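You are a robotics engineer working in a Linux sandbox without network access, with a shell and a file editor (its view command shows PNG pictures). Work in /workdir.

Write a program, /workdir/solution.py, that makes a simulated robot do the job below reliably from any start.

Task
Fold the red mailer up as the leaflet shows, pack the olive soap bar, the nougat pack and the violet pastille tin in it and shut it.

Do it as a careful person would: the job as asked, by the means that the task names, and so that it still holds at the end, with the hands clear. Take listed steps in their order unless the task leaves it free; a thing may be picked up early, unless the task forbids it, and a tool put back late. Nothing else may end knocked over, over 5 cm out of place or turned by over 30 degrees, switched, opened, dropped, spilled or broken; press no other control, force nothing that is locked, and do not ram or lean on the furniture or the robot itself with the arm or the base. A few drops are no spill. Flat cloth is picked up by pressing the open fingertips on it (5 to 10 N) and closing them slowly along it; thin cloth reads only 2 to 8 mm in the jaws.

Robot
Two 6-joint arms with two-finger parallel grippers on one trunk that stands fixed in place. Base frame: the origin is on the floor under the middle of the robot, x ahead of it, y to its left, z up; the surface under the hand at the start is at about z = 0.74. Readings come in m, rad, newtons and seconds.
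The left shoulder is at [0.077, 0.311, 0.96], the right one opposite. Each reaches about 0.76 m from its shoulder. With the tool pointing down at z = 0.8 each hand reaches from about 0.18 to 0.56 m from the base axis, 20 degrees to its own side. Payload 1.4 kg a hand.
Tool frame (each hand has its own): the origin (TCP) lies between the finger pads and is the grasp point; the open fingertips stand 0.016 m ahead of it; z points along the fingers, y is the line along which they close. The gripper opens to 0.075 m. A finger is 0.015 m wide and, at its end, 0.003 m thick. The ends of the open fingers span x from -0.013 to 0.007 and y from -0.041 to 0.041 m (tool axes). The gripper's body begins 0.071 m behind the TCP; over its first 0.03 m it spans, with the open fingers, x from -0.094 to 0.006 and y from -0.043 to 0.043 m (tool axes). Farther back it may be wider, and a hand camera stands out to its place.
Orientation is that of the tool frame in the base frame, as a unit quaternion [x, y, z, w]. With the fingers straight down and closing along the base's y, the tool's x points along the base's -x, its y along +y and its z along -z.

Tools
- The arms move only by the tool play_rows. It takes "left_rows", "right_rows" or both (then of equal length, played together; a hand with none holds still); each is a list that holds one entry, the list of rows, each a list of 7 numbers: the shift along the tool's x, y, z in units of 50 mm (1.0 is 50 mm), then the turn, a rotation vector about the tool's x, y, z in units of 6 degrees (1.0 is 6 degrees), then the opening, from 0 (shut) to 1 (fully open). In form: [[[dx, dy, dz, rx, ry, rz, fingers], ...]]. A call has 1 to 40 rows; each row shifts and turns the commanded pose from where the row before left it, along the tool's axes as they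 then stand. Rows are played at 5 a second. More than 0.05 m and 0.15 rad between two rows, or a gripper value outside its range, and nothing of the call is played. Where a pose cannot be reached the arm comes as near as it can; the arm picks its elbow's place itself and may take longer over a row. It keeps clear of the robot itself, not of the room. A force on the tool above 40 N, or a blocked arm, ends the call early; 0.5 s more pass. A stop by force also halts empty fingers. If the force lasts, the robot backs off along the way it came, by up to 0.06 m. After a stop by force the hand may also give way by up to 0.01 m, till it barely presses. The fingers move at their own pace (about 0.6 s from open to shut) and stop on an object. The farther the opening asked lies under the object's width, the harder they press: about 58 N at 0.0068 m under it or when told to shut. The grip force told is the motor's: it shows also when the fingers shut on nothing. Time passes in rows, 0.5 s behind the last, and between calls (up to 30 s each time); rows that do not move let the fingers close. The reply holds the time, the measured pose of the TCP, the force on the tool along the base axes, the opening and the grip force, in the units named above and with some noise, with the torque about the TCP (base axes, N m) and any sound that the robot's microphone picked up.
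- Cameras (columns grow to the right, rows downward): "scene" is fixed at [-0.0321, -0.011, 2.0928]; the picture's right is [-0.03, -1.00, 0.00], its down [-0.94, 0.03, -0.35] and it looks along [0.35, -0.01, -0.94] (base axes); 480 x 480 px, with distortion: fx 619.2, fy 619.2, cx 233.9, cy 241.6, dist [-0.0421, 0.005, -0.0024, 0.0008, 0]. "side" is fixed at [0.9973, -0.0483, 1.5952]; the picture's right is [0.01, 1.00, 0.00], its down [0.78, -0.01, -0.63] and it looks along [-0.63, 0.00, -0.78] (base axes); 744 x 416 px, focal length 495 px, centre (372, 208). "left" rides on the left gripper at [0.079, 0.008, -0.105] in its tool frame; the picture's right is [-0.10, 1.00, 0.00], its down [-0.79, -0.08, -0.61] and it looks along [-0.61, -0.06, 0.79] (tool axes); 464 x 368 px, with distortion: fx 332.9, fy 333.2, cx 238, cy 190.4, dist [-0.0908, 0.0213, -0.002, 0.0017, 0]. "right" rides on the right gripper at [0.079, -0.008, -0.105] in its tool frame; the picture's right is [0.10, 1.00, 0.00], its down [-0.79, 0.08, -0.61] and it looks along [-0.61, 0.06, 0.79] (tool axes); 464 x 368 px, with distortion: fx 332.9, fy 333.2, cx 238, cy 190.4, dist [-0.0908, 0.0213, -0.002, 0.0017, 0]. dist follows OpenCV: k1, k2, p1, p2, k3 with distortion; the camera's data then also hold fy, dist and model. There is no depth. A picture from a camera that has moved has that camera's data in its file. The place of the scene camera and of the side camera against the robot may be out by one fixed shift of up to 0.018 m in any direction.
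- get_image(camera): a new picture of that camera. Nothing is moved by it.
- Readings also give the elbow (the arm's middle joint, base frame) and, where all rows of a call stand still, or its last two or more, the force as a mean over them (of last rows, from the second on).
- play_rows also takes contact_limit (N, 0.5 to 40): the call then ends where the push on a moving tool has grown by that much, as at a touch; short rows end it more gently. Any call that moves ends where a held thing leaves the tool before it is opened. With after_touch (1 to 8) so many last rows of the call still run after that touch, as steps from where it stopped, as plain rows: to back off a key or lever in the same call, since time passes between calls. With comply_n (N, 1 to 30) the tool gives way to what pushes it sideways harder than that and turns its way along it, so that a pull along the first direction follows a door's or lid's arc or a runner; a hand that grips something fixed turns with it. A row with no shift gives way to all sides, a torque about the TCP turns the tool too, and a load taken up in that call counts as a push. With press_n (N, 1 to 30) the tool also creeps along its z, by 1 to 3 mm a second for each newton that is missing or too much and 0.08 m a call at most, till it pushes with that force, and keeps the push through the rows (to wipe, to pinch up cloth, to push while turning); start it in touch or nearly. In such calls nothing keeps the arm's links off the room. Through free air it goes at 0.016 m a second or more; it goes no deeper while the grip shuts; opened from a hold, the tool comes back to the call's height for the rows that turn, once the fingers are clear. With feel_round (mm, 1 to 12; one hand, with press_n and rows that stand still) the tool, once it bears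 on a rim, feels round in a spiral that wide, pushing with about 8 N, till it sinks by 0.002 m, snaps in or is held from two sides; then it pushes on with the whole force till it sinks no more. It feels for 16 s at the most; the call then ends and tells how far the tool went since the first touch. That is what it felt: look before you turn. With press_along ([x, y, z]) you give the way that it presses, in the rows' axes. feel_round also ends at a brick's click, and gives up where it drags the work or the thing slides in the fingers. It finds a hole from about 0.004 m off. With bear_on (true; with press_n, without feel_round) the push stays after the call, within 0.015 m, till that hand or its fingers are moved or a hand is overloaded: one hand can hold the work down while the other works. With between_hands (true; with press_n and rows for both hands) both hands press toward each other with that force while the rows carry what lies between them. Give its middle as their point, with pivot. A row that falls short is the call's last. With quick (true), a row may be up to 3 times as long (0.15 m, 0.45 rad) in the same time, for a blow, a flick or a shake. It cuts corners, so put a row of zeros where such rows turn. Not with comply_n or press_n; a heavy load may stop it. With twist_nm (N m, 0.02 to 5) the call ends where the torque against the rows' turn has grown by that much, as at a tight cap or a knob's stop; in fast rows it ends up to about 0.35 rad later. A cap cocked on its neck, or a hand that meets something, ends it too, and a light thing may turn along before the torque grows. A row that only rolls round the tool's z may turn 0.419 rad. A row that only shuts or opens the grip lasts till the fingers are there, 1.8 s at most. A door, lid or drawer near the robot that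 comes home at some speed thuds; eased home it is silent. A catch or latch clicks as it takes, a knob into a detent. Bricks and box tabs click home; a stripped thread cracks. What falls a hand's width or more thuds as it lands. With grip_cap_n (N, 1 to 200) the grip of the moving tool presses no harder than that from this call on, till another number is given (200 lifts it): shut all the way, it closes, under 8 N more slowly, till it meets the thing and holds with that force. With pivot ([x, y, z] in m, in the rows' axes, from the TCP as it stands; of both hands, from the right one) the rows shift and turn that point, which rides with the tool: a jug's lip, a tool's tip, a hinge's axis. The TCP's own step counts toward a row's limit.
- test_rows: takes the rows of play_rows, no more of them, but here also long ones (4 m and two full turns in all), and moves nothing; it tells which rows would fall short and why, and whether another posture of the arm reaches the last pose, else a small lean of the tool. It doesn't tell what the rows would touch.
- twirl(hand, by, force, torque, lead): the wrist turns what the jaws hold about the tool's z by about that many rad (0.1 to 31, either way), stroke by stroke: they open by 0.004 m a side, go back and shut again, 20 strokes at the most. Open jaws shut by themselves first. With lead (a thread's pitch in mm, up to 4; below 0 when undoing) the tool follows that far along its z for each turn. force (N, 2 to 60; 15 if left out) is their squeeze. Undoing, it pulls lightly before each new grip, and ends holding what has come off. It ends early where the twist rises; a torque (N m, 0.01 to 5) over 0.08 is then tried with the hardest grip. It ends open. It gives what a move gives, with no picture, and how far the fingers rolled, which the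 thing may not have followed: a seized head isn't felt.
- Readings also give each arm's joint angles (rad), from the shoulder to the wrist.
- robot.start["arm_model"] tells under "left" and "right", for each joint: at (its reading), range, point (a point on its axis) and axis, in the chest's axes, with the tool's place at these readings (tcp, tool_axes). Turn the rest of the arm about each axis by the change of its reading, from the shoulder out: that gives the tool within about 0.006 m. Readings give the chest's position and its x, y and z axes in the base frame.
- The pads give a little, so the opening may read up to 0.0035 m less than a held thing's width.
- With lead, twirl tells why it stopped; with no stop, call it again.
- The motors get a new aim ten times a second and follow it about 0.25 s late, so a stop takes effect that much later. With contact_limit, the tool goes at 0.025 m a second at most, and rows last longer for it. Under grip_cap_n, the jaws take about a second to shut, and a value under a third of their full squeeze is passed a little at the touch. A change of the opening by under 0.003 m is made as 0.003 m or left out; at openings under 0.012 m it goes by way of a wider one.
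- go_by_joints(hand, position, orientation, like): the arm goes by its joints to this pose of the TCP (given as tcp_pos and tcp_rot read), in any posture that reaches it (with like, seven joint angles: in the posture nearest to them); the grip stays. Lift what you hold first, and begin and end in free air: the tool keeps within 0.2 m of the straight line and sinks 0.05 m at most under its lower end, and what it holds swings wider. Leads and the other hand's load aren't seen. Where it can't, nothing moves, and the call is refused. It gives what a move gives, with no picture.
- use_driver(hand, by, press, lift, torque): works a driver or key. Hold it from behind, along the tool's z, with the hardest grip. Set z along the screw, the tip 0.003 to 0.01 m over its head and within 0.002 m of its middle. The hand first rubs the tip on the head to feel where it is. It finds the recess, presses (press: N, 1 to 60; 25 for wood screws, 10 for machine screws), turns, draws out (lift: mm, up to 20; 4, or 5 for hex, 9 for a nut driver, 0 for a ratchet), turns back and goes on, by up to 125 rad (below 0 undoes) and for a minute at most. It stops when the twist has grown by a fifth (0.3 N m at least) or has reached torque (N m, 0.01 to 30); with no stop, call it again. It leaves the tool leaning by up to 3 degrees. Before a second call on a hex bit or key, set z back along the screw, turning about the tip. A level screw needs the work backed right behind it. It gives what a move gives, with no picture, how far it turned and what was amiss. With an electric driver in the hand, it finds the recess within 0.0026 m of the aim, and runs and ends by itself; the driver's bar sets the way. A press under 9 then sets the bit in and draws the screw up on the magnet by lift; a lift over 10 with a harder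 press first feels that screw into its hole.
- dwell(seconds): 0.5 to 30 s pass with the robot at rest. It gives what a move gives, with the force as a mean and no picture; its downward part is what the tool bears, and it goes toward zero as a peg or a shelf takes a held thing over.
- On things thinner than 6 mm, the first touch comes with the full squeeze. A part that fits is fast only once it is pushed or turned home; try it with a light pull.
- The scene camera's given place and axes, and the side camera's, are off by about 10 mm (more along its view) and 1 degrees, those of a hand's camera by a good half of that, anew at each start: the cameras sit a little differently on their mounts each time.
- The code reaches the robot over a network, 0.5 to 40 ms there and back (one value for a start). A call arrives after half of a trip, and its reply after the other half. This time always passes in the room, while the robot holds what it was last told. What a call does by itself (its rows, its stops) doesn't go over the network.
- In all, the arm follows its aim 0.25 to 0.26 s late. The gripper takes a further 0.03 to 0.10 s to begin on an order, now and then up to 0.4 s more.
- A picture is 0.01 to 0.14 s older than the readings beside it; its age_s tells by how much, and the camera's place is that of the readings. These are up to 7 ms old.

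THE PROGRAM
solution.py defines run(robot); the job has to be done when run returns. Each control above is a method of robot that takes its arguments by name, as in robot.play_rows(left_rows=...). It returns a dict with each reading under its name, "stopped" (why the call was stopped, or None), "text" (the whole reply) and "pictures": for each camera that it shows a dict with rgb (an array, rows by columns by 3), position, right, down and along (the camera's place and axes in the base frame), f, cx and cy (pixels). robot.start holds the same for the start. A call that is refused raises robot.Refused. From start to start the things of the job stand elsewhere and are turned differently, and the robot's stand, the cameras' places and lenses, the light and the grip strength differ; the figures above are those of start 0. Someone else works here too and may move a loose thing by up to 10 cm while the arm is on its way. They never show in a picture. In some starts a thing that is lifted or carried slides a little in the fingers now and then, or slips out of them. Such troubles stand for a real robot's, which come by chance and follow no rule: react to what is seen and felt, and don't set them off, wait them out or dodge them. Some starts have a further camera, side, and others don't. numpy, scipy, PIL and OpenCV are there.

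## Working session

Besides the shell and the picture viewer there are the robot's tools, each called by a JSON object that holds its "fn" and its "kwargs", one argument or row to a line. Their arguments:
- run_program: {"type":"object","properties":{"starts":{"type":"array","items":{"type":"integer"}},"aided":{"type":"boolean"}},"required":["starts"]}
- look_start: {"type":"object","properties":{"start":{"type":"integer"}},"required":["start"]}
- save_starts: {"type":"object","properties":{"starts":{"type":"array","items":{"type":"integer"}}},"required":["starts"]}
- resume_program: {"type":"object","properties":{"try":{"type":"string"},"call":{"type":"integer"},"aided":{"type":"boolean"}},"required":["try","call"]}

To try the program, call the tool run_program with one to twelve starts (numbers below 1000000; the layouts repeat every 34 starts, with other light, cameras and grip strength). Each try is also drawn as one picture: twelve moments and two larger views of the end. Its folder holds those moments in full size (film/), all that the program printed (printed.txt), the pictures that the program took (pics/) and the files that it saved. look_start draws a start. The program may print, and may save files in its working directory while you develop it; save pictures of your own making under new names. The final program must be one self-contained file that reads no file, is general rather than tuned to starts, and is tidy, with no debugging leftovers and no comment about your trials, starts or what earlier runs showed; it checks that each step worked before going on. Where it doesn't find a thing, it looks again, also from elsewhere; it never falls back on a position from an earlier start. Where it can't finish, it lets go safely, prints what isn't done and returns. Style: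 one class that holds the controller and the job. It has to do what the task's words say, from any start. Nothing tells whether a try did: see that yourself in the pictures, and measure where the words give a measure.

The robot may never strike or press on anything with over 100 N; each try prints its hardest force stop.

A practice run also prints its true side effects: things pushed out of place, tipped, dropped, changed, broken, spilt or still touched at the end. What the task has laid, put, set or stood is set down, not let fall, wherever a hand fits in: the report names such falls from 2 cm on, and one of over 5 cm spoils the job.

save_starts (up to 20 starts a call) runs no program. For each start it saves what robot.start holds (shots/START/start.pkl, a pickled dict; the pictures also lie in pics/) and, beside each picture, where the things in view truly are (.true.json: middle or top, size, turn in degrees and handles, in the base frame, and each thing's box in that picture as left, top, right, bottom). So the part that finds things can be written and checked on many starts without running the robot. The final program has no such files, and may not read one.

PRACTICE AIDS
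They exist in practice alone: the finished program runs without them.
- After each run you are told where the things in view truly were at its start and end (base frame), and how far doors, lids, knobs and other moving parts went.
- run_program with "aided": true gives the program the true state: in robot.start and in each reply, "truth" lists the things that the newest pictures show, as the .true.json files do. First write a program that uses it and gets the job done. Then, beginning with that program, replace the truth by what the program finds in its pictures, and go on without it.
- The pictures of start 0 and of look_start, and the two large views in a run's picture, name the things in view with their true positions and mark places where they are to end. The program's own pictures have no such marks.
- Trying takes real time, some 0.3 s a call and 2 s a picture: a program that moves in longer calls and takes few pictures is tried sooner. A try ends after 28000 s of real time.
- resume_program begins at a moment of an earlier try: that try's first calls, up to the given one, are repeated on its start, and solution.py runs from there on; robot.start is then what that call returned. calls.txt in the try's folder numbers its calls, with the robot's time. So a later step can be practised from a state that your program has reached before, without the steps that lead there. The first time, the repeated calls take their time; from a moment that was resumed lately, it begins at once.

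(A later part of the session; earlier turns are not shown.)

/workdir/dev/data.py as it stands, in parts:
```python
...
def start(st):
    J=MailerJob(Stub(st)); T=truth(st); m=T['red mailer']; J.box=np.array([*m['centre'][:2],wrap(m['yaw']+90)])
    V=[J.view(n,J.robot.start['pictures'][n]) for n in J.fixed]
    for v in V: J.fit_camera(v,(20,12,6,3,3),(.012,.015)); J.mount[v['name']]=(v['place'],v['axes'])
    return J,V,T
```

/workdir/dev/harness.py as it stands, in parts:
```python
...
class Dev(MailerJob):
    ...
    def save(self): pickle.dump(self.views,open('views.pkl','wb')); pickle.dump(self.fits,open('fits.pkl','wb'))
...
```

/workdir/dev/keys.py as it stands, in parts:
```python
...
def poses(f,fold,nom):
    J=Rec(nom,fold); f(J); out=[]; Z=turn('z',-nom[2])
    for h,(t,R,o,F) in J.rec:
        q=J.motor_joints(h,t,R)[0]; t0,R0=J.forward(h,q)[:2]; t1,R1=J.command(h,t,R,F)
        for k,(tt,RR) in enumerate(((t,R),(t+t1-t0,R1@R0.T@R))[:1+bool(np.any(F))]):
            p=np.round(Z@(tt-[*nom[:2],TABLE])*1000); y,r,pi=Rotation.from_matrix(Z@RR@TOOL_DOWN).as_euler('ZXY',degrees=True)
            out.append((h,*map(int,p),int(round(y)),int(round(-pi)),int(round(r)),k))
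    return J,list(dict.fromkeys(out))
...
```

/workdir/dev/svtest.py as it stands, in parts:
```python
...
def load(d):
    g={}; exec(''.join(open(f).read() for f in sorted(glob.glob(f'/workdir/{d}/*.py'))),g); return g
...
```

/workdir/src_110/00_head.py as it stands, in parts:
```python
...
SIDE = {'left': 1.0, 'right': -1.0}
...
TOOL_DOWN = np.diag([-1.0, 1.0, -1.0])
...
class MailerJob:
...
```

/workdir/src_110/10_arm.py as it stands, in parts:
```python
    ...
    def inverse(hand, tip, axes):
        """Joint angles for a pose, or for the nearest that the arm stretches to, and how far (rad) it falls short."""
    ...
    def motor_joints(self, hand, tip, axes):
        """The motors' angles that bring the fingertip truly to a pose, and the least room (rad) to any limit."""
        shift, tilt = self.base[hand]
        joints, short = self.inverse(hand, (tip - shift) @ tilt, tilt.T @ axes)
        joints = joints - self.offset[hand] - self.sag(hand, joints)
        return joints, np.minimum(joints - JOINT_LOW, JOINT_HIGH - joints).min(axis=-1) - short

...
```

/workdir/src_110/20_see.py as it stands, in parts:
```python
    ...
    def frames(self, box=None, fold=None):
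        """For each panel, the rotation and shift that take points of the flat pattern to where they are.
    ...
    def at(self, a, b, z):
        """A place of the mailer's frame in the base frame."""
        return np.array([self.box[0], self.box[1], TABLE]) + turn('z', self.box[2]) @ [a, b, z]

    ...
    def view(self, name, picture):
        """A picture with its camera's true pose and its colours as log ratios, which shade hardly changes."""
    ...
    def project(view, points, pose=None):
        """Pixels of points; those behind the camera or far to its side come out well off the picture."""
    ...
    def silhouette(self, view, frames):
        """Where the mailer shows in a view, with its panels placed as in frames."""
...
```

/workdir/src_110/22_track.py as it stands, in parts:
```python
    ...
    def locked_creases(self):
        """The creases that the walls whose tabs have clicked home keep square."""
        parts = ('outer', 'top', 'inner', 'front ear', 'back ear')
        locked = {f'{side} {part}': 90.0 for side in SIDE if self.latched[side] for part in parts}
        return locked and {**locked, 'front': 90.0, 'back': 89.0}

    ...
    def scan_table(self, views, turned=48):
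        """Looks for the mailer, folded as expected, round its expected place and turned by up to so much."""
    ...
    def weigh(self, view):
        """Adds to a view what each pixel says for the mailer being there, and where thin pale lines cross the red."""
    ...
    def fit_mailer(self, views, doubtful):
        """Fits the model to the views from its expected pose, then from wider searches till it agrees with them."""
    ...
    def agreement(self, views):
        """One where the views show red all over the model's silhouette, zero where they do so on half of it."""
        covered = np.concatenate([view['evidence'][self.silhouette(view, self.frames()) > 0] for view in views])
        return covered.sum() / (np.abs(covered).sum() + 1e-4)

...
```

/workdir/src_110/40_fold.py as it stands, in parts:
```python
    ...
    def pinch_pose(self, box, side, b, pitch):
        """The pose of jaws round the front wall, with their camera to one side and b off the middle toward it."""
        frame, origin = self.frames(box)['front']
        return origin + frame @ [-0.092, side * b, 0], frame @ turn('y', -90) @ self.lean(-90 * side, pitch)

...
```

View /workdir/tmp/m.png

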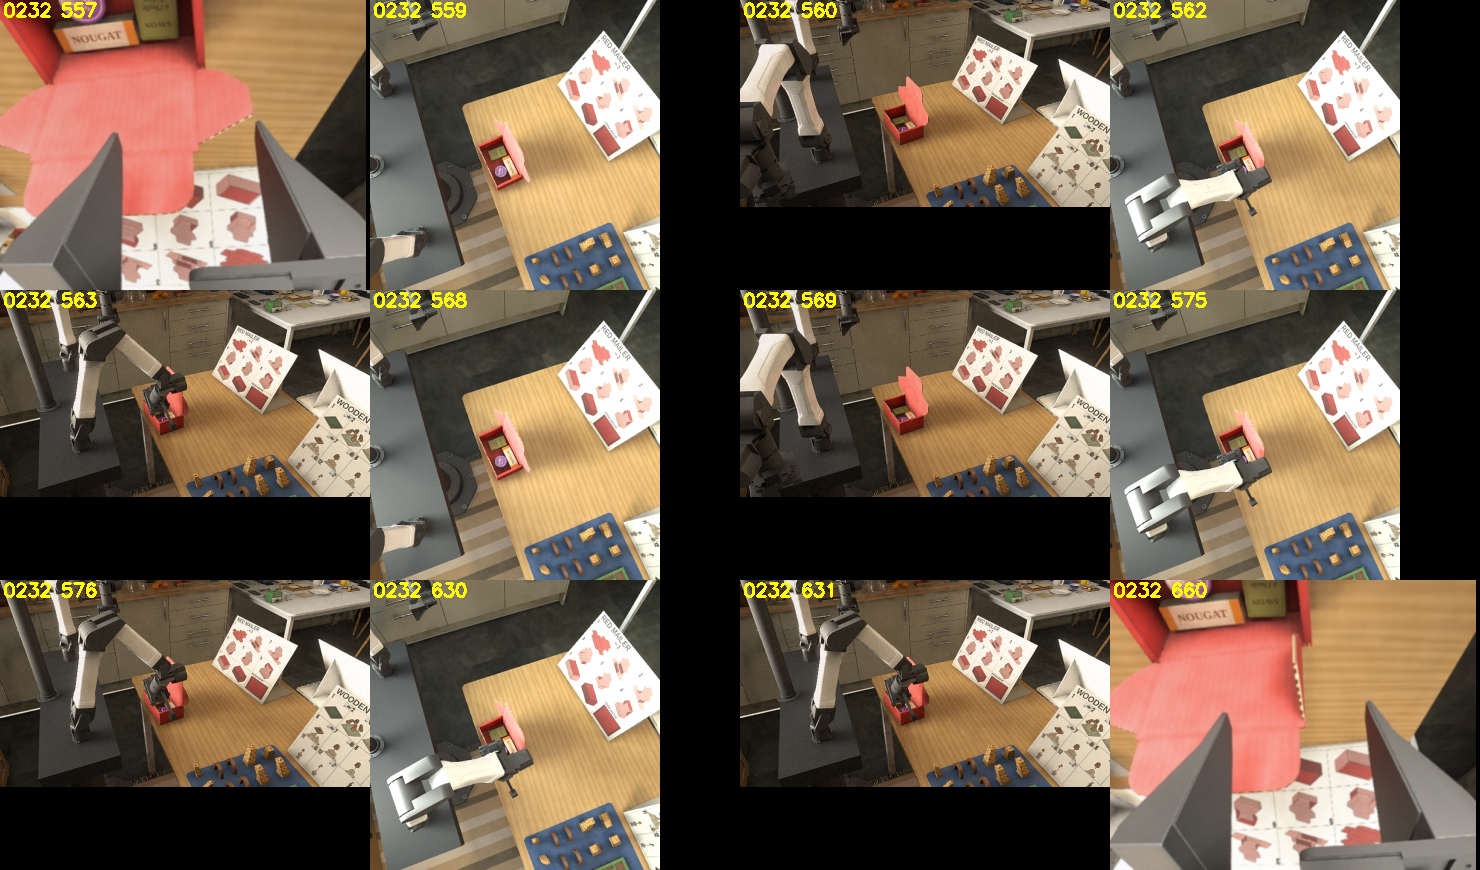

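```bash
cd /workdir && cat src/40_fold.py
```

```text
    # ------------------------------------------------------------------ strokes

    def crease(self, panel, angle):
        """A panel's rotation and shift, as frames gives them, were it folded to this angle."""
        return self.frames(fold={**self.fold, panel: angle})[panel]

    @staticmethod
    def between(keys, steps):
        """Values from key to key, no step in any column larger than the one given for it."""
        keys = np.array(keys, float)
        values = [keys[0]] if len(keys) == 1 else []
        for key, following in zip(keys, keys[1:]):
            count = int(np.ceil((np.abs(following - key) / steps).max() - 1e-6))
            values += list(np.linspace(key, following, max(count, 1) + 1)[1:])
        return values

    def stroke(self, panel, edge, yaw, *keys, lift=0.0):
        """Poses in which the pad of the outer finger takes a panel round by a point (a, b) of its edge.

        The tool's yaw is about the one given. Each key gives: the panel's angle, how far the fingertip's leading
        corner reaches past the edge, the push toward the crease, the jaws' opening, and the tool's skew against
        the edge, its pitch, and its roll toward the crease."""
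        inward = -PANELS[panel][1]
        sense = inward @ turn('z', yaw)[:, 1]
        path = []
        for angle, bite, push, opening, skew, pitch, roll in self.between(keys, [4, 0.005, 3, 0.15, 7.5, 7.5, 7.5]):
            frame, origin = self.crease(panel, angle)
            axes = self.aim(yaw + sense * skew, pitch, sense * roll)
            corner = origin + frame @ [*edge, 0] + bite * self.aim(yaw, 0, sense * roll)[:, 2]
            across = axes[:, 1] * np.sign(axes[:, 1] @ frame @ (inward + UP))
            path.append((corner + 0.01 * axes[:, 0] + opening * JAW / 2 * across, axes, opening,
                         frame @ (push * inward + lift * UP)))
        return path

    def touch(self, panel, fold, spot, axes, opening=0.0, finger=0):
        """The pose in which the fingers touch a panel from outside at a spot (a, b), with the creases as in fold.

        With open jaws, finger is the side (tool y) of the one that touches."""
        fold = {**self.fold, **fold}
        family = [panel]
        for name, (parent, *_) in PANELS.items():
            if parent in family and abs(fold[name]) < 15:
                family.append(name)
        outlines = [PANELS[name][3][:, :2].astype('f') for name in family]
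        frame, origin = self.frames(fold=fold)[panel]
        points = self.finger_points(0.0)
        points = points[points[:, 1] * finger >= 0] @ axes.T @ frame + [*spot, 0]
        depth = next((point[2] for point in points[np.argsort(-points[:, 2])] if any(
            cv2.pointPolygonTest(outline, point[:2].tolist(), True) > -0.001 for outline in outlines)), 0.0)
        return origin + frame @ [*spot, -depth - CARD / 2] - finger * opening * JAW / 2 * axes[:, 1], axes, opening

    def shove(self, panel, *keys):
        """Poses in which the shut fingers push a panel round from outside.

        Each key gives: the panel's angle, the spot (a, b) of the pattern that the tips are at, and the tool's yaw,
        pitch and roll."""
        return [self.touch(panel, {panel: angle}, (a, b), self.aim(*lean))
                for angle, a, b, *lean in self.between(keys, [4, 0.012, 0.012, 7, 7, 7])]

    def roll_over(self, side, *keys):
        """Poses in which the inner finger takes a standing side wall's inner half over and down into the box.

        Each key gives: that half's angle from upright, the finger's distance from its crease, the jaws' opening,
        the tool's roll toward the box and the finger's push."""
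        s = SIDE[side]
        path = []
        for angle, reach, opening, roll, push in self.between(keys, [6, 0.006, 0.12, 6, 2]):
            fold = {f'{side} outer': 91, f'{side} top': min(angle, 90), f'{side} inner': max(angle - 90, 0)}
            spot, axes = (0.0, s * (0.163 + reach)), self.aim(0, 33, -s * roll)
            pose = self.touch(f'{side} inner', fold, spot, axes, opening, -s)
            path.append((*pose, push * self.frames(fold={**self.fold, **fold})[f'{side} inner'][0][:, 2]))
        return path

    def come_to(self, hand, pose, approach, within):
        """Brings a hand to a pose close to the mailer while nothing holds that, and sees that it is still there."""
        self.travel(hand, pose, approach)
        self.settle(hand, within)
        box, fold = self.box, dict(self.fold)
        self.track()
        if np.linalg.norm(self.box[:2] - box[:2]) > 0.01 or abs(wrap(self.box[2] - box[2])) > 5:
            raise Hindered('the mailer is no longer where it was')
        self.box, self.fold = box, fold

    def pin(self, hand, panel, a, b, axes, opening=0.0, force=16.0):
        """Presses a panel flat with the fingertips."""
        frame, origin = self.frames()[panel]
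        self.come_to(hand, (origin + frame @ [a, b, 0.014], axes, opening), -0.025 * UP, 0.003)
        self.move(hand, (self.at(a, b, CARD),), (None, None, None, -force * UP), step=0.006)

    def get_under(self, hand, panel, edge, yaw, push=5.5):
        """Gets a finger under the edge of a flat panel while the other hand pins the blank.

        The fingertip rocks on the table: one corner lifts the edge by friction, then the other turns in under it.
        Gives the last key of that stroke."""
        holder = OTHER[hand]
        way, crease = PANELS[panel][1:3]
        inward = turn('z', self.box[2]) @ -way
        per_mm = np.degrees(0.001 / (way[:2] @ edge - crease))
        keys = [(0, 0.0015, push, 0.55, 18, -12, 12), (8 * per_mm, 0, push, 0.55, 18, 14, 12),
                (8 * per_mm, 0, push, 0.55, -10, 20, 25), (20 * per_mm, 0, 3, 0.5, -4, 36, 36)]
        tip, axes, opening, _ = self.stroke(panel, edge, yaw, keys[0])[0]
        self.travel(hand, (tip + 0.008 * (UP - inward), axes, opening), -0.03 * UP)
        self.settle(hand)
        self.move(hand, (tip - 0.008 * inward, None, None, -5 * UP), (tip, None, None, 2 * inward - 5 * UP), step=0.004)
        pressing = self.goal[holder][3][2] * UP
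        self.play({hand: self.line(hand, [(None, None, None, push * inward - 4 * UP)]),
                   holder: self.line(holder, [(None, None, None, pressing - push / 3 * inward)])})
        if (tip - self.pose(hand)[0]) @ inward > 0.004:
            self.move(hand, (None, None, None, (push + 2) * inward - 3 * UP))
        path = self.stroke(panel, edge, yaw, *keys)
        downs = np.interp(np.arange(len(path)), [-1, 3, 7, len(path) - 1], [4, 2, 1, 0])
        self.play({hand: [(*pose[:3], pose[3] - down * UP) for pose, down in zip(path, downs)]})
        return keys[-1]

    def carry(self, hand, panel, *keys):
        """Poses in which a hand that pinches a panel moves the mailer.

        Each key gives: the mailer's pose, the floor's tilt, the panel's angle and the push down on the table."""
        frame, origin = self.frames()[panel]
        tip, axes, opening, force = self.goal[hand]
        tip, axes = frame.T @ (tip - origin), frame.T @ axes
        start = (*self.box, self.fold['floor'], self.fold[panel], -force[2])
        path = []
        for *box, tilt, angle, press in self.between([start, *keys], [0.012, 0.012, 4, 4, 4, 2]):
            self.box, self.fold['floor'], self.fold[panel] = np.array(box), tilt, angle
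            frame, origin = self.frames()[panel]
            path.append((origin + frame @ tip, frame @ axes, opening, -press * UP))
        return path

    def pinch_pose(self, box, side, b, pitch):
        """The pose of jaws round the front wall, with their camera to one side and b off the middle toward it."""
        frame, origin = self.frames(box)['front']
        return origin + frame @ [-0.092, side * b, 0], frame @ turn('y', -90) @ self.lean(-90 * side, pitch)

    def pinch(self, hand, *grip):
        """Pinches the raised front wall from its free edge."""
        tip, axes = self.pinch_pose(self.box, *grip)
        out = -self.frames()['front'][0][:, 0]
        self.come_to(hand, (tip + 0.04 * out, axes, 0.4), -0.02 * out, 0.002)
        self.move(hand, (tip,), (None, None, 0.0), (None,))
        if not 0.001 < self.width(hand) < 0.008:
            raise Hindered('the front wall is not in the jaws')

    def grip_lasts(self, hand, grip, boxes, space):
        """Through how many of these poses a hand can take the mailer in one grip; the fraction tells how easily."""
        tip, axes = self.pinch_pose(np.zeros(3), *grip)
        card = KDTree(self.card_points(np.zeros(3)))
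        ease = np.minimum.accumulate(np.min(
            [self.ease_at(hand, boxes, tip + up * UP, axes, space, card)[0] for up in (0, 0.06)], axis=0))
        return (ease > 0.03).sum() + min(ease[ease > 0.03].min(initial=1), 0.5)

    def slide(self, to):
        """Brings the mailer to a pose by its front wall, in as many grips as the arms' reach demands."""
        for _ in range(4):
            if np.linalg.norm(to[:2] - self.box[:2]) < 0.012 and abs(to[2] - self.box[2]) < 5:
                return
            boxes, space = np.linspace(self.box, to, 13), self.free_space(self.clutter())
            lasts, hand, grip = max((self.grip_lasts(hand, grip, boxes, space), hand, grip) for hand in SIDE
                                    for grip in itertools.product((1, -1), (0.045, 0), (10, 25, 40)))
            if lasts < 3:
                break
            self.pinch(hand, *grip)
            self.play({hand: self.carry(hand, 'front', (*boxes[int(lasts) - 1], 0, self.fold['front'], 1))})
            self.let_go(hand)
            self.park(hand)
            self.track()
            if lasts > len(boxes):
                return
        raise Hindered('the mailer is out of reach')

    def hold(self, hand, to, b=0.05, pitch=40.0, force=13.0, front=90.0):
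        """Takes the mailer by its front wall, b toward the hand's side, slides it to a pose and presses it down."""
        grip = (SIDE[hand], b, pitch)
        if self.grip_lasts(hand, grip, self.box[None], self.free_space(self.clutter())) < 1:
            self.slide(to)
        self.pinch(hand, *grip)
        self.play({hand: self.carry(hand, 'front', (*to, 0, front, 1), (*to, 0, front, force))})
        self.track()

    def let_go(self, hand, opening=0.4):
        self.move(hand, (None, None, None, FREE), (None, None, opening), (None,), (self.goal[hand][0] + 0.07 * UP,))

    def depth_in_blank(self, points, panels=PANELS):
        """How far inside these panels of the flat blank points (a, b) lie; below zero: how far outside."""
        cell, half = 0.002, 200
        shape = np.zeros((2 * half + 1,) * 2, 'u1')
        for name in panels:
            cv2.fillPoly(shape, [np.round(PANELS[name][3][:, :2] / cell + half).astype('i')], 1)
        shape = cv2.morphologyEx(shape, cv2.MORPH_CLOSE, np.ones((3, 3), 'u1'))
        depth = distance_transform_edt(shape) - distance_transform_edt(1 - shape)
        return self.sample(depth, np.clip(points / cell + half, 0, 2 * half)) * cell

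    def digs_in(self, hand, joints, tips):
        """By how many N each N of friction makes the soft arm press harder as its fingertip slides along the table."""
        ways, levers = np.gradient(tips, axis=0), self.levers(hand, joints)
        rises = np.einsum('...j,...jk->...k', levers[..., 2] * JOINT_SOFTNESS, levers)
        return (rises * ways).sum(axis=-1) / (np.linalg.norm(ways, axis=-1) + 1e-6) / rises[..., 2]

    def stances(self, hand, nook, boxes, space):
        """The best ways for a fingertip to stand in a nook while the blank goes through these poses.

        Gives for each the tool's axes, how sure it is (a finger that leans may ride up on the card, one that digs in
        sticks fast), and pose by pose the motors' angles and how easily it is taken."""
        tips = boxes * [1, 1, 0] + about(2, np.radians(boxes[:, 2])) @ [nook[0] / 1000, nook[1] / 1000, TABLE]
        leans = np.array(list(itertools.product(SIDE[hand] * np.arange(-120, 61, 20), (0, -12, 12, -24, 24, -34, 34))))
        axes = np.array([self.lean(yaw, 0, roll) for yaw, roll in leans])[:, None]
        joints = self.motor_joints(hand, tips, axes)[0]
        room = np.minimum(self.room_on_table(tips).min(axis=0), space(tips + 0.016 * UP) - 0.008)
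        ease = np.minimum(self.ease(hand, tips, axes, space), 10 * room)
        ease[:, 0] = np.minimum(ease[:, 0], self.ease(hand, tips[0] + 0.04 * UP, axes[:, 0], space))
        ease = np.minimum.accumulate(np.minimum(ease, 0.3), axis=1)
        digs = (self.digs_in(hand, joints, tips) * (ease > 0.06)).max(axis=1)
        sure = (1 - np.abs(leans[:, 1] / 38) ** 3) * np.interp(digs, [0.5, 0.8, 1.1, 2], [1, 0.8, 0.3, 0.1])
        best = np.argsort(-sure * ((ease > 0.06).sum(axis=1) + 10 * np.maximum(ease, 0).mean(axis=1)))[:12]
        return axes[best, 0], sure[best], joints[best], ease[best]

    def nook_grip(self, boxes):
        """Through how many of these poses two fingertips can take the blank between them, and their nooks and axes."""
        card, frames = self.card_points(), self.frames()
        space = self.free_space(self.clutter(), card[card[:, 2] > TABLE + 0.02])
        nooks = [nook for nook in NOOKS if frames[nook[3]][0][2, 2] > 0.99]
        stances = {(hand, nook): self.stances(hand, nook, boxes, space) for hand in SIDE for nook in nooks}
        best = (0, 0, None)
        for left, right in itertools.permutations(nooks, 2):
            way = np.degrees(np.arctan2(left[1] - right[1], left[0] - right[0]))
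            slant = max(abs(wrap(way - left[2])), abs(wrap(way + 180 - right[2])))
            if slant > 46:
                continue
            axes, sure, joints, ease = zip(stances['left', left], stances['right', right])
            apart = self.apart({'left': joints[0][:, None], 'right': joints[1]})
            ease = np.minimum.accumulate(np.minimum(np.minimum(ease[0][:, None], ease[1]), 5 * apart), axis=-1)
            lasts = (ease > 0.06).sum(axis=-1)
            least = np.where(ease > 0.06, ease, 0.3).min(axis=-1)
            gains = (lasts > 2) * (lasts + 10 * least + 3 * (lasts == len(boxes)))
            scores = gains * np.outer(*sure) * (1 - max(slant - 30, 0) / 35)
            i, j = np.unravel_index(scores.argmax(), scores.shape)
            best = max(best, (scores[i, j], lasts[i, j], {'left': (left, axes[0][i]), 'right': (right, axes[1][j])}),
                       key=lambda choice: choice[0])
        return best[1:]

    def in_nook(self, nook, axes, out=0.0):
        """The place of a fingertip that stands in a nook of the blank, or so far out of it."""
        a, b, heading, _ = nook
        return self.at(a / 1000, b / 1000, 0) + out * turn('z', self.box[2] + heading)[:, 0] + 0.0025 * axes[:, 0]

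    def astray(self, grip):
        """Looks whether the blank has left the way it is dragged along, or a fingertip has lost its nook."""
        box = self.box
        self.track()
        slips = [(self.in_nook(*grip[hand]) - self.pose(hand)[0])[:2] for hand in SIDE]
        return (np.linalg.norm(slips, axis=1).max() > 0.022 or np.linalg.norm(self.box[:2] - box[:2]) > 0.035
                or abs(wrap(self.box[2] - box[2])) > 17)

    def drag(self, boxes, grip):
        """Slides the flat blank through these poses between two fingertips that stand on the table in its nooks.

        It goes stretch by stretch, pulls harder with a hand that trails, and ends early where the blank goes astray."""
        def place(hand, out=0.0):
            return self.in_nook(*grip[hand], out)

        def push(hand):
            across = place(OTHER[hand]) - place(hand)
            return 3 * across / np.linalg.norm(across) - 3.5 * UP

        for hand in SIDE:
            self.come_to(hand, (place(hand, 0.014) + 0.012 * UP, grip[hand][1], 0.0), -0.03 * UP, 0.002)
        landing = [(None, None, None, -force * UP) for force in (0.7, 1.4, 2.3, 3.5, 3.5)]
        self.play({hand: self.line(hand, [(place(hand, 0.014),), *landing, (place(hand), None, None, push(hand)),
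                                          (None,)], 0.005) for hand in SIDE})
        boxes, ways, pulls = self.between(boxes, [0.008, 0.008, 2.5]), {}, dict.fromkeys(SIDE, 3.3)
        for first in range(0, len(boxes), 6):
            paths = {hand: [self.goal[hand]] for hand in SIDE}
            for box in boxes[first:first + 6]:
                self.box = box
                for hand, path in paths.items():
                    way = place(hand) - path[-1][0]
                    ways[hand] = way / (np.linalg.norm(way) + 0.0005)
                    path.append((place(hand), grip[hand][1], 0.0, push(hand) + pulls[hand] * ways[hand]))
            self.play({hand: path[1:] for hand, path in paths.items()})
            for hand in SIDE:
                pulls[hand] = np.clip(pulls[hand] + 130 * (self.lag(hand) @ ways[hand] - 0.004), 2.5, 7)
            if self.astray(grip):
                break
        else:
            for hand in SIDE:
                if self.lag(hand) @ ways[hand] > 0.01:
                    self.catch_up(hand, ways[hand])
        tips = {hand: self.pose(hand)[0] for hand in SIDE}
        self.play({hand: self.line(hand, [(tip, None, None, FREE), (tip - push(hand) * 0.0025,), (tip + 0.04 * UP,)])
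                   for hand, tip in tips.items()})
```

```bash
cd /workdir && cat src/20_see.py; cat dev/rsurvey.py
```

```text
    # ------------------------------------------------------------------ the mailer's model

    @staticmethod
    def rim_points():
        """For each panel, points along its outline with the way out of the panel at each."""
        rim = {}
        for name, (_, _, _, outline) in PANELS.items():
            sense = np.sign(cv2.contourArea(outline[:, :2].astype('f'), oriented=True))
            points, ways = [], []
            for a, b in zip(outline, np.roll(outline, -1, axis=0)):
                length = np.linalg.norm(b - a)
                count = max(1, int(length / 0.004) - 1)
                points += [a + (b - a) * (i + 1) / (count + 1) for i in range(count)]
                ways += [sense * np.cross(b - a, [0, 0, 1]) / length] * count
            rim[name] = (np.array(points), np.array(ways))
        return rim

    def frames(self, box=None, fold=None):
        """For each panel, the rotation and shift that take points of the flat pattern to where they are.

        The floor's own angle is its tilt about the back crease."""
        box = self.box if box is None else box
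        fold = fold or self.fold
        frames = {}
        for name, (parent, way, crease, _) in PANELS.items():
            if parent is None:
                axes, origin = turn('z', box[2]), np.array([box[0], box[1], TABLE + CARD / 2])
            else:
                axes, origin = frames[parent]
            bend = turn([way[1], -way[0], 0], fold[name])
            frames[name] = (axes @ bend, origin + axes @ (crease * (way - bend @ way)))
        return frames

    def at(self, a, b, z):
        """A place of the mailer's frame in the base frame."""
        return np.array([self.box[0], self.box[1], TABLE]) + turn('z', self.box[2]) @ [a, b, z]

    # ------------------------------------------------------------------ pictures

    @staticmethod
    def stated_pose(picture):
        u, _, v = np.linalg.svd(np.array([picture['right'], picture['down'], picture['along']]).T)
        return np.array(picture['position']), u @ v

    def view(self, name, picture):
        """A picture with its camera's true pose and its colours as log ratios, which shade hardly changes."""
        light = cv2.GaussianBlur(picture['rgb'].astype('f'), (0, 0), 0.6) + 4
        red_green, green_blue = np.log(light[..., 0] / light[..., 1]), np.log(light[..., 1] / light[..., 2])
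        wood = (red_green > 0.08) & (red_green < 0.5) & (green_blue > np.maximum(0.24, red_green - 0.03))
        pink = (red_green > 0.36) & (green_blue > -0.05) & (light[..., 0] > 190)
        view = dict(picture, name=name, light=light, glaring=light[..., :2] > 250, red_green=red_green, ground=wood,
                    red=(pink | (red_green > 0.56) & (green_blue > -0.2)) & (red_green - green_blue > 0.3),
                    tones=(red_green, green_blue, np.log(light[..., 1])),
                    joints={hand: self.read_joints(hand) for hand in SIDE},
                    width={hand: self.width(hand) for hand in SIDE})
        self.place_camera(view)
        self.balance(view)
        return view

    def balance(self, view):
        """Masks the robot in a view and takes its colours against the table's, from where there surely is table."""
        view['hidden'] = self.robot_mask(view)
        xs, ys = (np.arange(*span, 0.005) for span in self.surely_table)
        table = np.stack([self.from_above(view, image, xs, ys) for image in
                          (*view['tones'], view['ground'] & ~view['hidden'], ~view['glaring'][..., 0])], axis=-1)
        table = table[table[..., 3] > 0.99]
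        if len(table) > 300:
            unspoilt = table[table[:, 4] > 0.99] if table[:, 4].sum() > 50 else table
            self.wood[view['name']] = np.r_[np.median(unspoilt[:, 0]), np.median(table[:, 1:3], axis=0)]
        view['colour'] = np.dstack(view['tones']) - self.wood[view['name']]

    def robot_mask(self, view):
        """Where in a view the robot may be in the way."""
        mask = np.zeros(view['red'].shape, 'u1')
        cube = np.array(list(itertools.product((-1, 1), repeat=3)))
        parts = [cube * [0.17, 0.44, 0.03] + [0, 0, 0.845]]
        for hand, joints in view['joints'].items():
            tip, axes = self.true_pose(hand, joints)
            fingers = self.finger_points(view['width'][hand] / JAW)
            pieces = [fingers[fingers[:, 1] * side > 0] for side in (-1, 1)]
            if hand != view['name']:
                pieces += np.split(self.body_points(), [126, 158])
                chain = self.forward(hand, joints + self.offset[hand])[2]
                parts += [np.vstack([a + size * cube, b + size * cube])
                          for a, b, size in zip(chain, chain[1:], (0.045, 0.036, 0.048, 0.038))]
            margin = 0.002 if hand == view['name'] else 0.007
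            parts += [(tip + piece @ axes.T + margin * cube[:, None]).reshape(-1, 3) for piece in pieces]
        for points in parts:
            points = points[(points - view['place']) @ view['axes'][:, 2] > 0.03]
            if len(points) > 2:
                cv2.fillConvexPoly(mask, cv2.convexHull(np.round(self.project(view, points)).astype('i')), 1)
        return mask > 0

    def place_camera(self, view):
        name = view['name']
        tip, tool = self.true_pose(name, view['joints'][name]) if name in SIDE else (np.zeros(3), np.eye(3))
        view['place'], view['axes'] = tip + tool @ self.mount[name][0], tool @ self.mount[name][1]

    def look(self, name):
        return self.view(name, self.take(self.robot.get_image(camera=name))['pictures'][name])

    @staticmethod
    def project(view, points, pose=None):
        """Pixels of points; those behind the camera or far to its side come out well off the picture."""
        place, axes = pose or (view['place'], view['axes'])
        seen = (points - place) @ axes
        depth = np.maximum(seen[..., 2], 0.005)
        x, y = np.clip(seen[..., 0] / depth, -5, 5), np.clip(seen[..., 1] / depth, -5, 5)
        k1, k2, p1, p2, k3 = view.get('dist', np.zeros(5))
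        r2 = np.minimum(x * x + y * y, 1.5)
        radial = 1 + r2 * (k1 + r2 * (k2 + r2 * k3))
        x, y = x * radial + 2 * p1 * x * y + p2 * (r2 + 2 * x * x), y * radial + p1 * (r2 + 2 * y * y) + 2 * p2 * x * y
        return np.stack([view['f'] * x + view['cx'], view.get('fy', view['f']) * y + view['cy']], axis=-1)

    @staticmethod
    def sample(image, pixels):
        return map_coordinates(image.astype('f', copy=False), [pixels[..., 1], pixels[..., 0]], order=1)

    def from_above(self, view, image, xs, ys, height=0.0):
        """An image of the view laid out on a level plane, rows along x and columns along y."""
        x, y = np.meshgrid(xs, ys, indexing='ij')
        return self.sample(image, self.project(view, np.stack([x, y, np.full_like(x, TABLE + height)], axis=-1)))

    def silhouette(self, view, frames):
        """Where the mailer shows in a view, with its panels placed as in frames."""
        outlines = [PANELS[name][3] @ axes.T + origin for name, (axes, origin) in frames.items()]
        mask = np.zeros(view['red'].shape, 'u1')
        if not outlines:
            return mask
        pixels = np.round(self.project(view, np.vstack(outlines)) * 8).astype('i')
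        for polygon in np.split(pixels, np.cumsum([len(outline) for outline in outlines])[:-1]):
            cv2.fillPoly(mask, [polygon], 1, shift=3)
        return mask

    def edges(self, view, frames, reach):
        """Matches the model's outline with the nearest places, within reach pixels, where red gives way to table.

        Gives each match's panel, its point in the flat pattern, the pixel found and the edge's normal there."""
        names, flat, points, out = [], [], [], []
        for index, (name, (axes, origin)) in enumerate(frames.items()):
            rim, ways = self.rim[name]
            face = rim + [0, 0, np.sign((view['place'] - origin) @ axes[:, 2]) * CARD / 2]
            names.append(np.full(len(rim), index))
            flat.append(face)
            points.append(face @ axes.T + origin)
            out.append(np.stack([ways @ axes.T, np.cross(ways, [0, 0, 1]) @ axes.T], axis=1))
        names, flat, points, out = map(np.concatenate, (names, flat, points, out))
        pixels = self.project(view, points)
        across, along = (self.project(view, points + 0.001 * out[:, i]) - pixels for i in (0, 1))
        normal = along[:, ::-1] * [1, -1] / (np.linalg.norm(along, axis=1)[:, None] + 1e-9)
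        normal *= np.sign((normal * across).sum(axis=1))[:, None]
        mask = self.silhouette(view, frames)
        keep = ((pixels > 3) & (pixels < np.array(mask.shape[::-1]) - 4)).all(axis=1)
        keep &= (self.sample(mask, pixels + 3 * normal) < 0.3) & (self.sample(mask, pixels - 3 * normal) > 0.7)
        names, flat, pixels, normal = names[keep], flat[keep], pixels[keep], normal[keep]
        steps = np.arange(-reach - 4, reach + 4.1, 0.5)
        ray = pixels[:, None] + steps[None, :, None] * normal[:, None]
        shade, red, ground = (self.sample(view[key], ray) for key in ('red_green', 'red', 'ground'))
        drop = shade[:, 6:-10] - shade[:, 10:-6]
        on_table = np.maximum(ground[:, 12:-4], ground[:, 16:]) > 0.5
        score = drop * (red[:, 3:-13] > 0.5) * (red[:, 13:-3] < 0.5) * on_table
        steps = steps[8:-8]
        best = np.clip((score * (1 - 0.3 * np.abs(steps) / reach)).argmax(axis=1), 1, len(steps) - 2)
        each = np.arange(len(best))
        low, peak, high = (drop[each, best + i] for i in (-1, 0, 1))
        distance = steps[best] + 0.5 * np.clip((low - high) / np.minimum(2 * (low - 2 * peak + high), -1e-6), -1, 1)
        good = score[each, best] > 0.15
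        return names[good], flat[good], (pixels + distance[:, None] * normal)[good], normal[good]

    def misfit(self, view, frames, matches, pose=None):
        """How many pixels each matched point of the model lies from its edge."""
        names, flat, pixels, normal = matches
        axes, origin = (np.array(part)[names] for part in zip(*frames.values()))
        points = np.einsum('nij,nj->ni', axes, flat) + origin
        return ((self.project(view, points, pose) - pixels) * normal).sum(axis=1)

    def find_blank(self, views):
        """Place and heading of the flat blank from scratch, and the share of it that shows red there."""
        cell, half = 0.004, 70
        xs, ys = np.arange(-0.1, 1.1, cell), np.arange(-0.8, 0.8, cell)
        evidence = np.mean([self.from_above(view, view['red'].astype('f') - view['ground'], xs, ys, CARD)
                            for view in views], axis=0).astype('f')
        best = (-np.inf, None)
        for heading in range(-180, 180, 4):
            shape = np.zeros((2 * half + 1,) * 2, 'u1')
            for _, _, _, outline in PANELS.values():
                corners = (outline @ turn('z', heading).T)[:, 1::-1] / cell + half
                cv2.fillPoly(shape, [np.round(corners).astype('i')], 1)
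            pattern = 2 * shape.astype('f') - cv2.dilate(shape, np.ones((13, 13), 'u1'))
            _, score, _, (j, i) = cv2.minMaxLoc(cv2.matchTemplate(evidence, pattern, cv2.TM_CCORR))
            if score > best[0]:
                best = (score, np.array([xs[i + half], ys[j + half], heading]),
                        evidence[i:i + 2 * half + 1, j:j + 2 * half + 1][shape > 0].mean())
        return best[1:]

    def fit_camera(self, view, reaches, slack):
        """Moves a view's camera, by about slack (m, rad), till the model fits; gives the fit's information matrix."""
        frames = self.frames()
        start = (view['place'], view['axes'])
        slack = np.repeat(slack, 3)
        change = np.zeros(6)

        def moved(change):
            return start[0] + change[:3], spin(change[3:]) @ start[1]

        for reach in reaches:
            matches = self.edges(view, frames, reach)
            noise = reach / 5
            change = least_squares(
                lambda x: np.r_[self.robust(self.misfit(view, frames, matches, moved(x)) / noise), x / slack],
                change, x_scale=slack).x
            view['place'], view['axes'] = moved(change)
        error = self.misfit(view, frames, matches)
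        slope = np.array([self.misfit(view, frames, matches, moved(change + 1e-6 * unit)) - error
                          for unit in np.eye(6)]) / 1e-6
        close = np.abs(error) < 1
        view['matched'], view['missed'] = close.sum(), (~close).sum()
        return slope[:, close] @ slope[:, close].T / 0.7 ** 2

    @staticmethod
    def robust(error):
        """Residuals whose squares grow only slowly for outliers."""
        return np.sign(error) * np.sqrt(np.log1p(error ** 2))
"""Replays calibration from a final run's pics; pickles the job and the survey's views. usage: rsurvey.py RUN_startN"""
import sys,glob,os,json,pickle,numpy as np
from PIL import Image
exec(''.join(open(f).read() for f in sorted(glob.glob('/workdir/src/*.py'))))
run=sys.argv[1]; n=run.split('start')[1]; d=f'/workdir/runs/{run}/pics/'
class R: start=pickle.load(open(f'/workdir/shots/{n}/start.pkl','rb'))
fs={c:[f for f in sorted(glob.glob(d+f'*_{c}.png'),key=lambda f:int(os.path.basename(f).split('_')[0])) if not os.path.basename(f).startswith('000')] for c in('scene','side','left','right')}
class Done(Exception): pass
class J(MailerJob):
    def travel(s,*a): pass
    def park(s,*a): pass
    def viewpoints(s,h,c): return [0]*len(MailerJob.viewpoints(s,h,c))
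    def look(s,c,f=None):
        f=f or fs[c].pop(0); p=dict(R.start['pictures'][c]); p.update({k:v for k,v in json.load(open(f[:-3]+'json')).items() if k in('position','right','down','along')}); p['rgb']=np.array(Image.open(f).convert('RGB'))
        s.reading=dict(s.reading)
        for h in SIDE:
            if h==c:
                pl,ax=s.stated_pose(p); tool=ax@M[c][1].T; q=s.inverse(c,pl-tool@M[c][0],tool)[0]
            else: q=s.inverse(h,np.array([.25,.44*SIDE[h],.97]),TOOL_DOWN)[0]
            s.reading[f'{h}_joint angles']=np.insert(q,2,0); s.reading[f'{h}_grip_width']=.075
        return s.view(c,p)
    def survey(s,views):
        MailerJob.survey(s,views)
        st={k:v for k,v in s.__dict__.items() if k not in('robot','reading')}
        pickle.dump((st,views),open(f'/workdir/tmp/sv_{n}.pkl','wb')); raise Done
j=J(R); M=dict(j.mount)
try: j.calibrate()
except Done: print(n,'box',np.round(j.box,3),'near %.3f L %.3f R %.3f'%(j.near,j.left,j.right),'far',np.round(j.far[::30,1],2))
```

```bash
cd /workdir && export OMP_NUM_THREADS=1 && cat runs/110_start10232/pics/562_scene.json; echo; cat runs/110_start10232/pics/557_left.json; echo; ls runs/110_start10232; grep -n "STATIONS = " -A14 src/00_head.py; cat src/10_arm.py | sed -n 1,140p
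```

```text
{"position": [0.3424, -0.3872, 1.7122], "right": [0.9341, -0.3571, 0.0], "down": [-0.3355, -0.8777, -0.342], "along": [0.1221, 0.3195, -0.9397], "f": 406.5, "cx": 233.9, "cy": 241.6, "fy": 406.5, "dist": [-0.0421, 0.005, -0.0024, 0.0008, 0], "model": "radial", "age_s": 0.106}
{"position": [0.2524, -0.0599, 1.0406], "right": [-0.0116, 0.9998, -0.0151], "down": [0.5039, 0.0189, 0.8636], "along": [0.8637, 0.0025, -0.5041], "f": 332.9, "cx": 238.0, "cy": 190.4, "fy": 333.2, "dist": [-0.0908, 0.0213, -0.002, 0.0017, 0], "model": "radial", "age_s": 0.126}
calls.txt
film
film.png
pics
printed.txt
solution.py
76:STATIONS = {
77-    'blank': (range(-78, -53, 4), [-8, 8], 0.06, False, 'left', [(139, -26, 73, 90, 22, 40), (97, 0, 3, 90, 22, 40)],
78-              [(-135, 30, 2, 72, -12, -12), (-109, 15, 44, 72, -12, -12), (-72, 23, 6, 71, -8, -16),
79-               (-88, 22, 58, 91, 37, -41), (96, 19, 164, 90, 38, -30)]),
80-    'overbend': (range(-115, -94, 5), [0, 15, 30, 45], 0.06, False, 'left', [],
81-                 [(-22, 30, 22, 90, 38, 57), (-54, 30, 39, 90, 38, 0)]),
82-    'back': (range(-40, -14, 5), [-45, -30, -15, 0, 15], 0.03, False, 'right',
83-             [(0, 196, 83, 0, 15, 0), (0, 196, 3, 0, 15, 0)],
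84-             [(181, -160, 89, 10, 0, 62), (187, -85, 80, 10, 0, 62), (-14, -40, 45, 10, 0, 35)]),
85-    'left ears': EARS, 'right ears': EARS, 'right wall': WALL, 'left wall': WALL,
86-    'packing': (range(-12, 13, 4), [0], 0, True, 'left', [(32, -23, 20, 90, 18, -20), (11, -23, 108, 90, 18, -20)],
87-                [(0, 51, 25, 0, 33, 18), (0, 35, 108, 0, 33, 18), (-19, -30, 100, 0, 22, 0)]),
88-    'left wing': WING, 'right wing': WING,
89-    'lid': (range(-8, 17, 4), [0], 0.06, False, 'left', [],
90-            [(54, 56, 238, -90, 36, 0), (78, 25, 240, -90, 36, -8), (42, 15, 172, -90, 36, 78),

    # ------------------------------------------------------------------ the arms' geometry

    @staticmethod
    def forward(hand, joints):
        """Fingertip, tool axes and the places of shoulder, elbow, both wrist joints and the motor that juts out."""
        s, joints = SIDE[hand], np.moveaxis(joints, -1, 0)
        axes = about(2, -s * joints[0])
        shoulder = np.array([0.06, 0.3 * s, 0.96]) + axes @ [0.02, 0, 0]
        axes = axes @ about(1, joints[1])
        elbow = shoulder + axes @ [0, 0, 0.264]
        axes = axes @ about(1, joints[2] - np.pi / 2)
        knuckle = elbow + axes @ [0.245, 0, 0.06]
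        axes = axes @ about(1, joints[3] - np.pi / 2)
        wrist, motor = knuckle + axes @ [0, 0, -0.074], knuckle + axes @ [0.085, 0, -0.074]
        axes = axes @ about(0, s * (joints[4] - np.pi / 2)) @ about(2, s * joints[5]) @ TOOL_DOWN
        return wrist + axes @ WRIST_TO_TIP, axes, np.stack([shoulder, elbow, knuckle, wrist, motor], axis=-2)

    @staticmethod
    def inverse(hand, tip, axes):
        """Joint angles for a pose, or for the nearest that the arm stretches to, and how far (rad) it falls short."""
        s, crook = SIDE[hand], np.arctan2(0.06, 0.245)
        x, y, z = np.moveaxis(tip - axes @ WRIST_TO_TIP - [0.06, 0.3 * s, 0.96], -1, 0)
        swing = np.arctan2(y, x)
        rest = about(2, -swing) @ axes @ TOOL_DOWN
        pitch = np.arctan2(rest[..., 0, 2], rest[..., 2, 2])
        lean = -np.arcsin(np.clip(rest[..., 1, 2], -1, 1))
        roll = np.arctan2(rest[..., 1, 0], rest[..., 1, 1])
        out, up = np.hypot(x, y) - 0.02 + 0.074 * np.sin(pitch), z + 0.074 * np.cos(pitch)
        upper, lower = 0.264, np.hypot(0.245, 0.06)
        cosine = (out ** 2 + up ** 2 - upper ** 2 - lower ** 2) / (2 * upper * lower)
        bend = np.arccos(np.clip(cosine, -1, np.cos(JOINT_LOW[2] - crook)))
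        lift = np.arctan2(out, up) - np.arctan2(lower * np.sin(bend), upper + lower * np.cos(bend))
        joints = [-s * swing, lift, bend + crook, pitch + np.pi - lift - bend - crook, np.pi / 2 + s * lean, s * roll]
        return np.stack(joints, axis=-1), 3 * np.abs(cosine - np.cos(bend))

    def levers(self, hand, joints):
        """How the fingertip moves (m per rad) with each joint."""
        tips = self.forward(hand, joints[..., None, :] + 1e-5 * np.eye(7, 6, -1))[0]
        return (tips[..., 1:, :] - tips[..., :1, :]) / 1e-5

    def sag(self, hand, joints):
        """How far the links hang beyond their motors under their own weight."""
        _, axes, chain = self.forward(hand, joints)
        chain[..., 4, :] = chain[..., 3, :] + axes @ [0.02, 0, 0.12]
        out = (chain * about(2, -SIDE[hand] * joints[..., 0])[..., None, :, 0]).sum(axis=-1)
        centres, torque = (out[..., :-1] + out[..., 1:]) / 2, np.zeros(joints.shape)
        for i in range(3):
            torque[..., i + 1] = 9.81 * (centres[..., i:] - out[..., i, None]) @ LINK_MASS[i:]
        return JOINT_GIVE * torque

    def read_joints(self, hand):
        return np.delete(self.reading[f'{hand}_joint angles'], 2)

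    def read_pose(self, hand):
        """The fingertip's pose as the motors tell it."""
        return self.forward(hand, self.read_joints(hand))[:2]

    def true_pose(self, hand, joints):
        """The fingertip's true pose at these angles of the motors."""
        tip, axes, _ = self.forward(hand, joints + self.offset[hand] + self.sag(hand, joints))
        shift, tilt = self.base[hand]
        return shift + tilt @ tip, tilt @ axes

    def pose(self, hand):
        return self.true_pose(hand, self.read_joints(hand))

    def motor_joints(self, hand, tip, axes):
        """The motors' angles that bring the fingertip truly to a pose, and the least room (rad) to any limit."""
        shift, tilt = self.base[hand]
        joints, short = self.inverse(hand, (tip - shift) @ tilt, tilt.T @ axes)
        joints = joints - self.offset[hand] - self.sag(hand, joints)
        return joints, np.minimum(joints - JOINT_LOW, JOINT_HIGH - joints).min(axis=-1) - short

    # ------------------------------------------------------------------ moving

    def take(self, reply):
        if 'left_tcp_pos' in reply:
            self.reading = reply
        if self.seating and 'click' in str(reply.get('heard')):
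            self.latched[self.seating] = True
        return reply

    def force(self, hand):
        return np.array(self.reading[f'{hand}_ft_force'])

    def width(self, hand):
        return self.reading[f'{hand}_grip_width']

    def wait(self, seconds):
        if self.take(self.robot.dwell(seconds=seconds))['stopped']:
            self.sent = {hand: self.read_pose(hand) for hand in SIDE}

    def take_up_slack(self, hand):
        """Where a hand is idle but off the pose that it was last asked for, the robot has given that pose up."""
        (tip, axes), (asked_tip, asked_axes) = self.read_pose(hand), self.sent[hand]
        off = max(np.linalg.norm(tip - asked_tip) / 0.007, np.linalg.norm(spin_of(axes.T @ asked_axes)) / 0.03)
        if off > 1 and np.linalg.norm(self.force(hand)) < 4.5:
            self.sent[hand] = tip, axes

    def command(self, hand, tip, axes, force):
        """The pose to ask of the soft motors so that the fingertip truly comes to this one and pushes with a force."""
        joints = self.motor_joints(hand, tip, axes)[0] + self.trim[hand]
        joints = joints + self.levers(hand, joints) @ force * JOINT_SOFTNESS
        return self.forward(hand, np.clip(joints, JOINT_LOW + 0.005, JOINT_HIGH - 0.005))[:2]

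    def rows(self, paths):
        """For paths of equal length: each hand's rows, the pose that each row asks for, and the pose that it serves."""
        rows, asked, served = {hand: [] for hand in paths}, {hand: [self.sent[hand]] for hand in paths}, []
        for index, poses in enumerate(zip(*paths.values())):
            steps = []
            for hand, (tip, axes, opening, force) in zip(paths, poses):
                (was_tip, was_axes), (tip, axes) = asked[hand][-1], self.command(hand, tip, axes, force)
                centre = was_tip - was_axes @ TIP
                steps.append((hand, was_axes, centre, was_axes.T @ (tip - axes @ TIP - centre),
                              spin_of(was_axes.T @ axes), float(np.clip(opening, 0, 1))))
            parts = 1 + int(max(max(np.linalg.norm(shift) / 0.048, np.linalg.norm(rotation) / 0.145)
                                for *_, shift, rotation, _ in steps))
            served += [index] * parts
            for (hand, axes, centre, shift, rotation, opening), part in itertools.product(steps, range(parts)):
                rows[hand].append([*(spin(-rotation * part / parts) @ shift / parts / 0.05).tolist(),
                                   *(np.degrees(rotation) / parts / 6).tolist(), opening])
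                turned = axes @ spin(rotation * (part + 1) / parts)
                asked[hand].append((centre + axes @ shift * (part + 1) / parts + turned @ TIP, turned))
        return rows, asked, served

    def play(self, paths, lives=4, **options):
        """Plays a list of poses (tip, axes, opening, force) for each hand, one a row.

        It goes on after a row that falls short, and where only card has slid from the jaws."""
        length = max(map(len, paths.values()))
        paths = {hand: [(*pose, FREE)[:4] for pose in path + path[-1:] * (length - len(path))]
                 for hand, path in paths.items()}
        rows, asked, served = self.rows(paths)
        for first in range(0, len(served), 40):
            reply = self.take(self.robot.play_rows(**{f'{hand}_rows': [rows[hand][first:first + 40]] for hand in rows},
                                                   **options))
            early = reply['stopped'] or ''.join(re.findall(r'out of reach.*', reply['text']))
            row = re.search(r'row (\d+)', early)
            done = min(first + (int(row[1]) if row else 40), len(served))
```

```bash
cd /workdir && export OMP_NUM_THREADS=1 && cat > dev/hover.py <<'EOF'
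"""Replays the look with a hand hovering over the front wall in 110_start10232."""
import sys,glob,os,json,pickle,numpy as np
from PIL import Image
exec(''.join(open(f).read() for f in sorted(glob.glob('/workdir/src/*.py'))))
d='/workdir/runs/110_start10232/pics/'
class R: start=pickle.load(open('/workdir/shots/10232/start.pkl','rb'))
st,views=pickle.load(open('/workdir/tmp/sv_10232.pkl','rb'))
j=MailerJob(R); j.__dict__.update(st)
def look(f,poses={}):
    c=f.split('_')[1]; p=dict(R.start['pictures'][c]); p['rgb']=np.array(Image.open(d+f+'.png').convert('RGB'))
    j.reading=dict(j.reading)
    for h in SIDE:
        q=j.motor_joints(h,*poses[h])[0] if h in poses else j.inverse(h,np.array([.25,.44*SIDE[h],.97]),TOOL_DOWN)[0]
        j.reading[f'{h}_joint angles']=np.insert(q,2,0); j.reading[f'{h}_grip_width']=.03
    return j.view(c,p)
j.latched={'left':True,'right':True}; j.fold.update(j.locked_creases())
j.box=np.array([.42,0,0.])
vs=[look('559_scene'),look('560_side')]
for v in vs: j.weigh(v)
j.scan_table(vs,48)
j.fit_mailer(vs,('lid','left wing','right wing','flap'))
print(j.box,{k:round(float(v)) for k,v in j.fold.items()},j.agreement(vs))
def show(vs):
    out=[]
    for v in vs:
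        m=j.silhouette(v,j.frames()); c=j.project(v,j.at(0,0,.05)).astype(int)
        sl=np.s_[max(c[1]-80,0):c[1]+80,c[0]-80:c[0]+80]
        a=v['rgb'].copy(); e=np.zeros_like(a); e[v['evidence']>0]=(0,255,0); e[v['evidence']<0]=(255,0,0); e[v['hidden']&(v['evidence']==0)]=(0,0,140)
        for im in(a,e):
            im=cv2.resize(im[sl],None,fx=2.4,fy=2.4,interpolation=cv2.INTER_NEAREST); mm=cv2.resize(m[sl],None,fx=2.4,fy=2.4,interpolation=cv2.INTER_NEAREST)
            cv2.drawContours(im,cv2.findContours(mm,cv2.RETR_LIST,cv2.CHAIN_APPROX_NONE)[0],-1,(255,255,0),1); out.append(im)
        cov=v['evidence'][m>0]; print(v['name'],'+ %.5f - %.5f'%(cov[cov>0].sum(),-cov[cov<0].sum()))
    return np.hstack(out)
rows=[show(vs)]
tip,axes=j.pinch_pose(j.box,-1,.05,40); out=-j.frames()['front'][0][:,0]
vs=[look(f,{'right':(tip+.04*out,axes)}) for f in('562_scene','563_side')]
for v in vs: j.weigh(v)
print('as expected',j.agreement(vs)); rows.append(show(vs))
try: j.fit_mailer(vs,()); print(j.box,j.agreement(vs))
except Hindered as e: print(e)
Image.fromarray(np.vstack(rows)).save('/workdir/tmp/m.png')
EOF
python3 dev/hover.py
```

```text
[ 0.4061614  -0.1259636   3.89830791] {'floor': 0, 'front': 90, 'back': 89, 'lid': 14, 'flap': 0, 'left front ear': 90, 'left back ear': 90, 'left outer': 90, 'left top': 90, 'left inner': 90, 'left wing': 0, 'right front ear': 90, 'right back ear': 90, 'right outer': 90, 'right top': 90, 'right inner': 90, 'right wing': -20} 0.8990115
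scene + 0.01080 - 0.00145
side + 0.02301 - 0.00030
as expected 0.91111034
scene + 0.00577 - 0.00064
side + 0.01403 - 0.00024
[ 0.40325696 -0.12479066  5.3762764 ] 0.89130664
```

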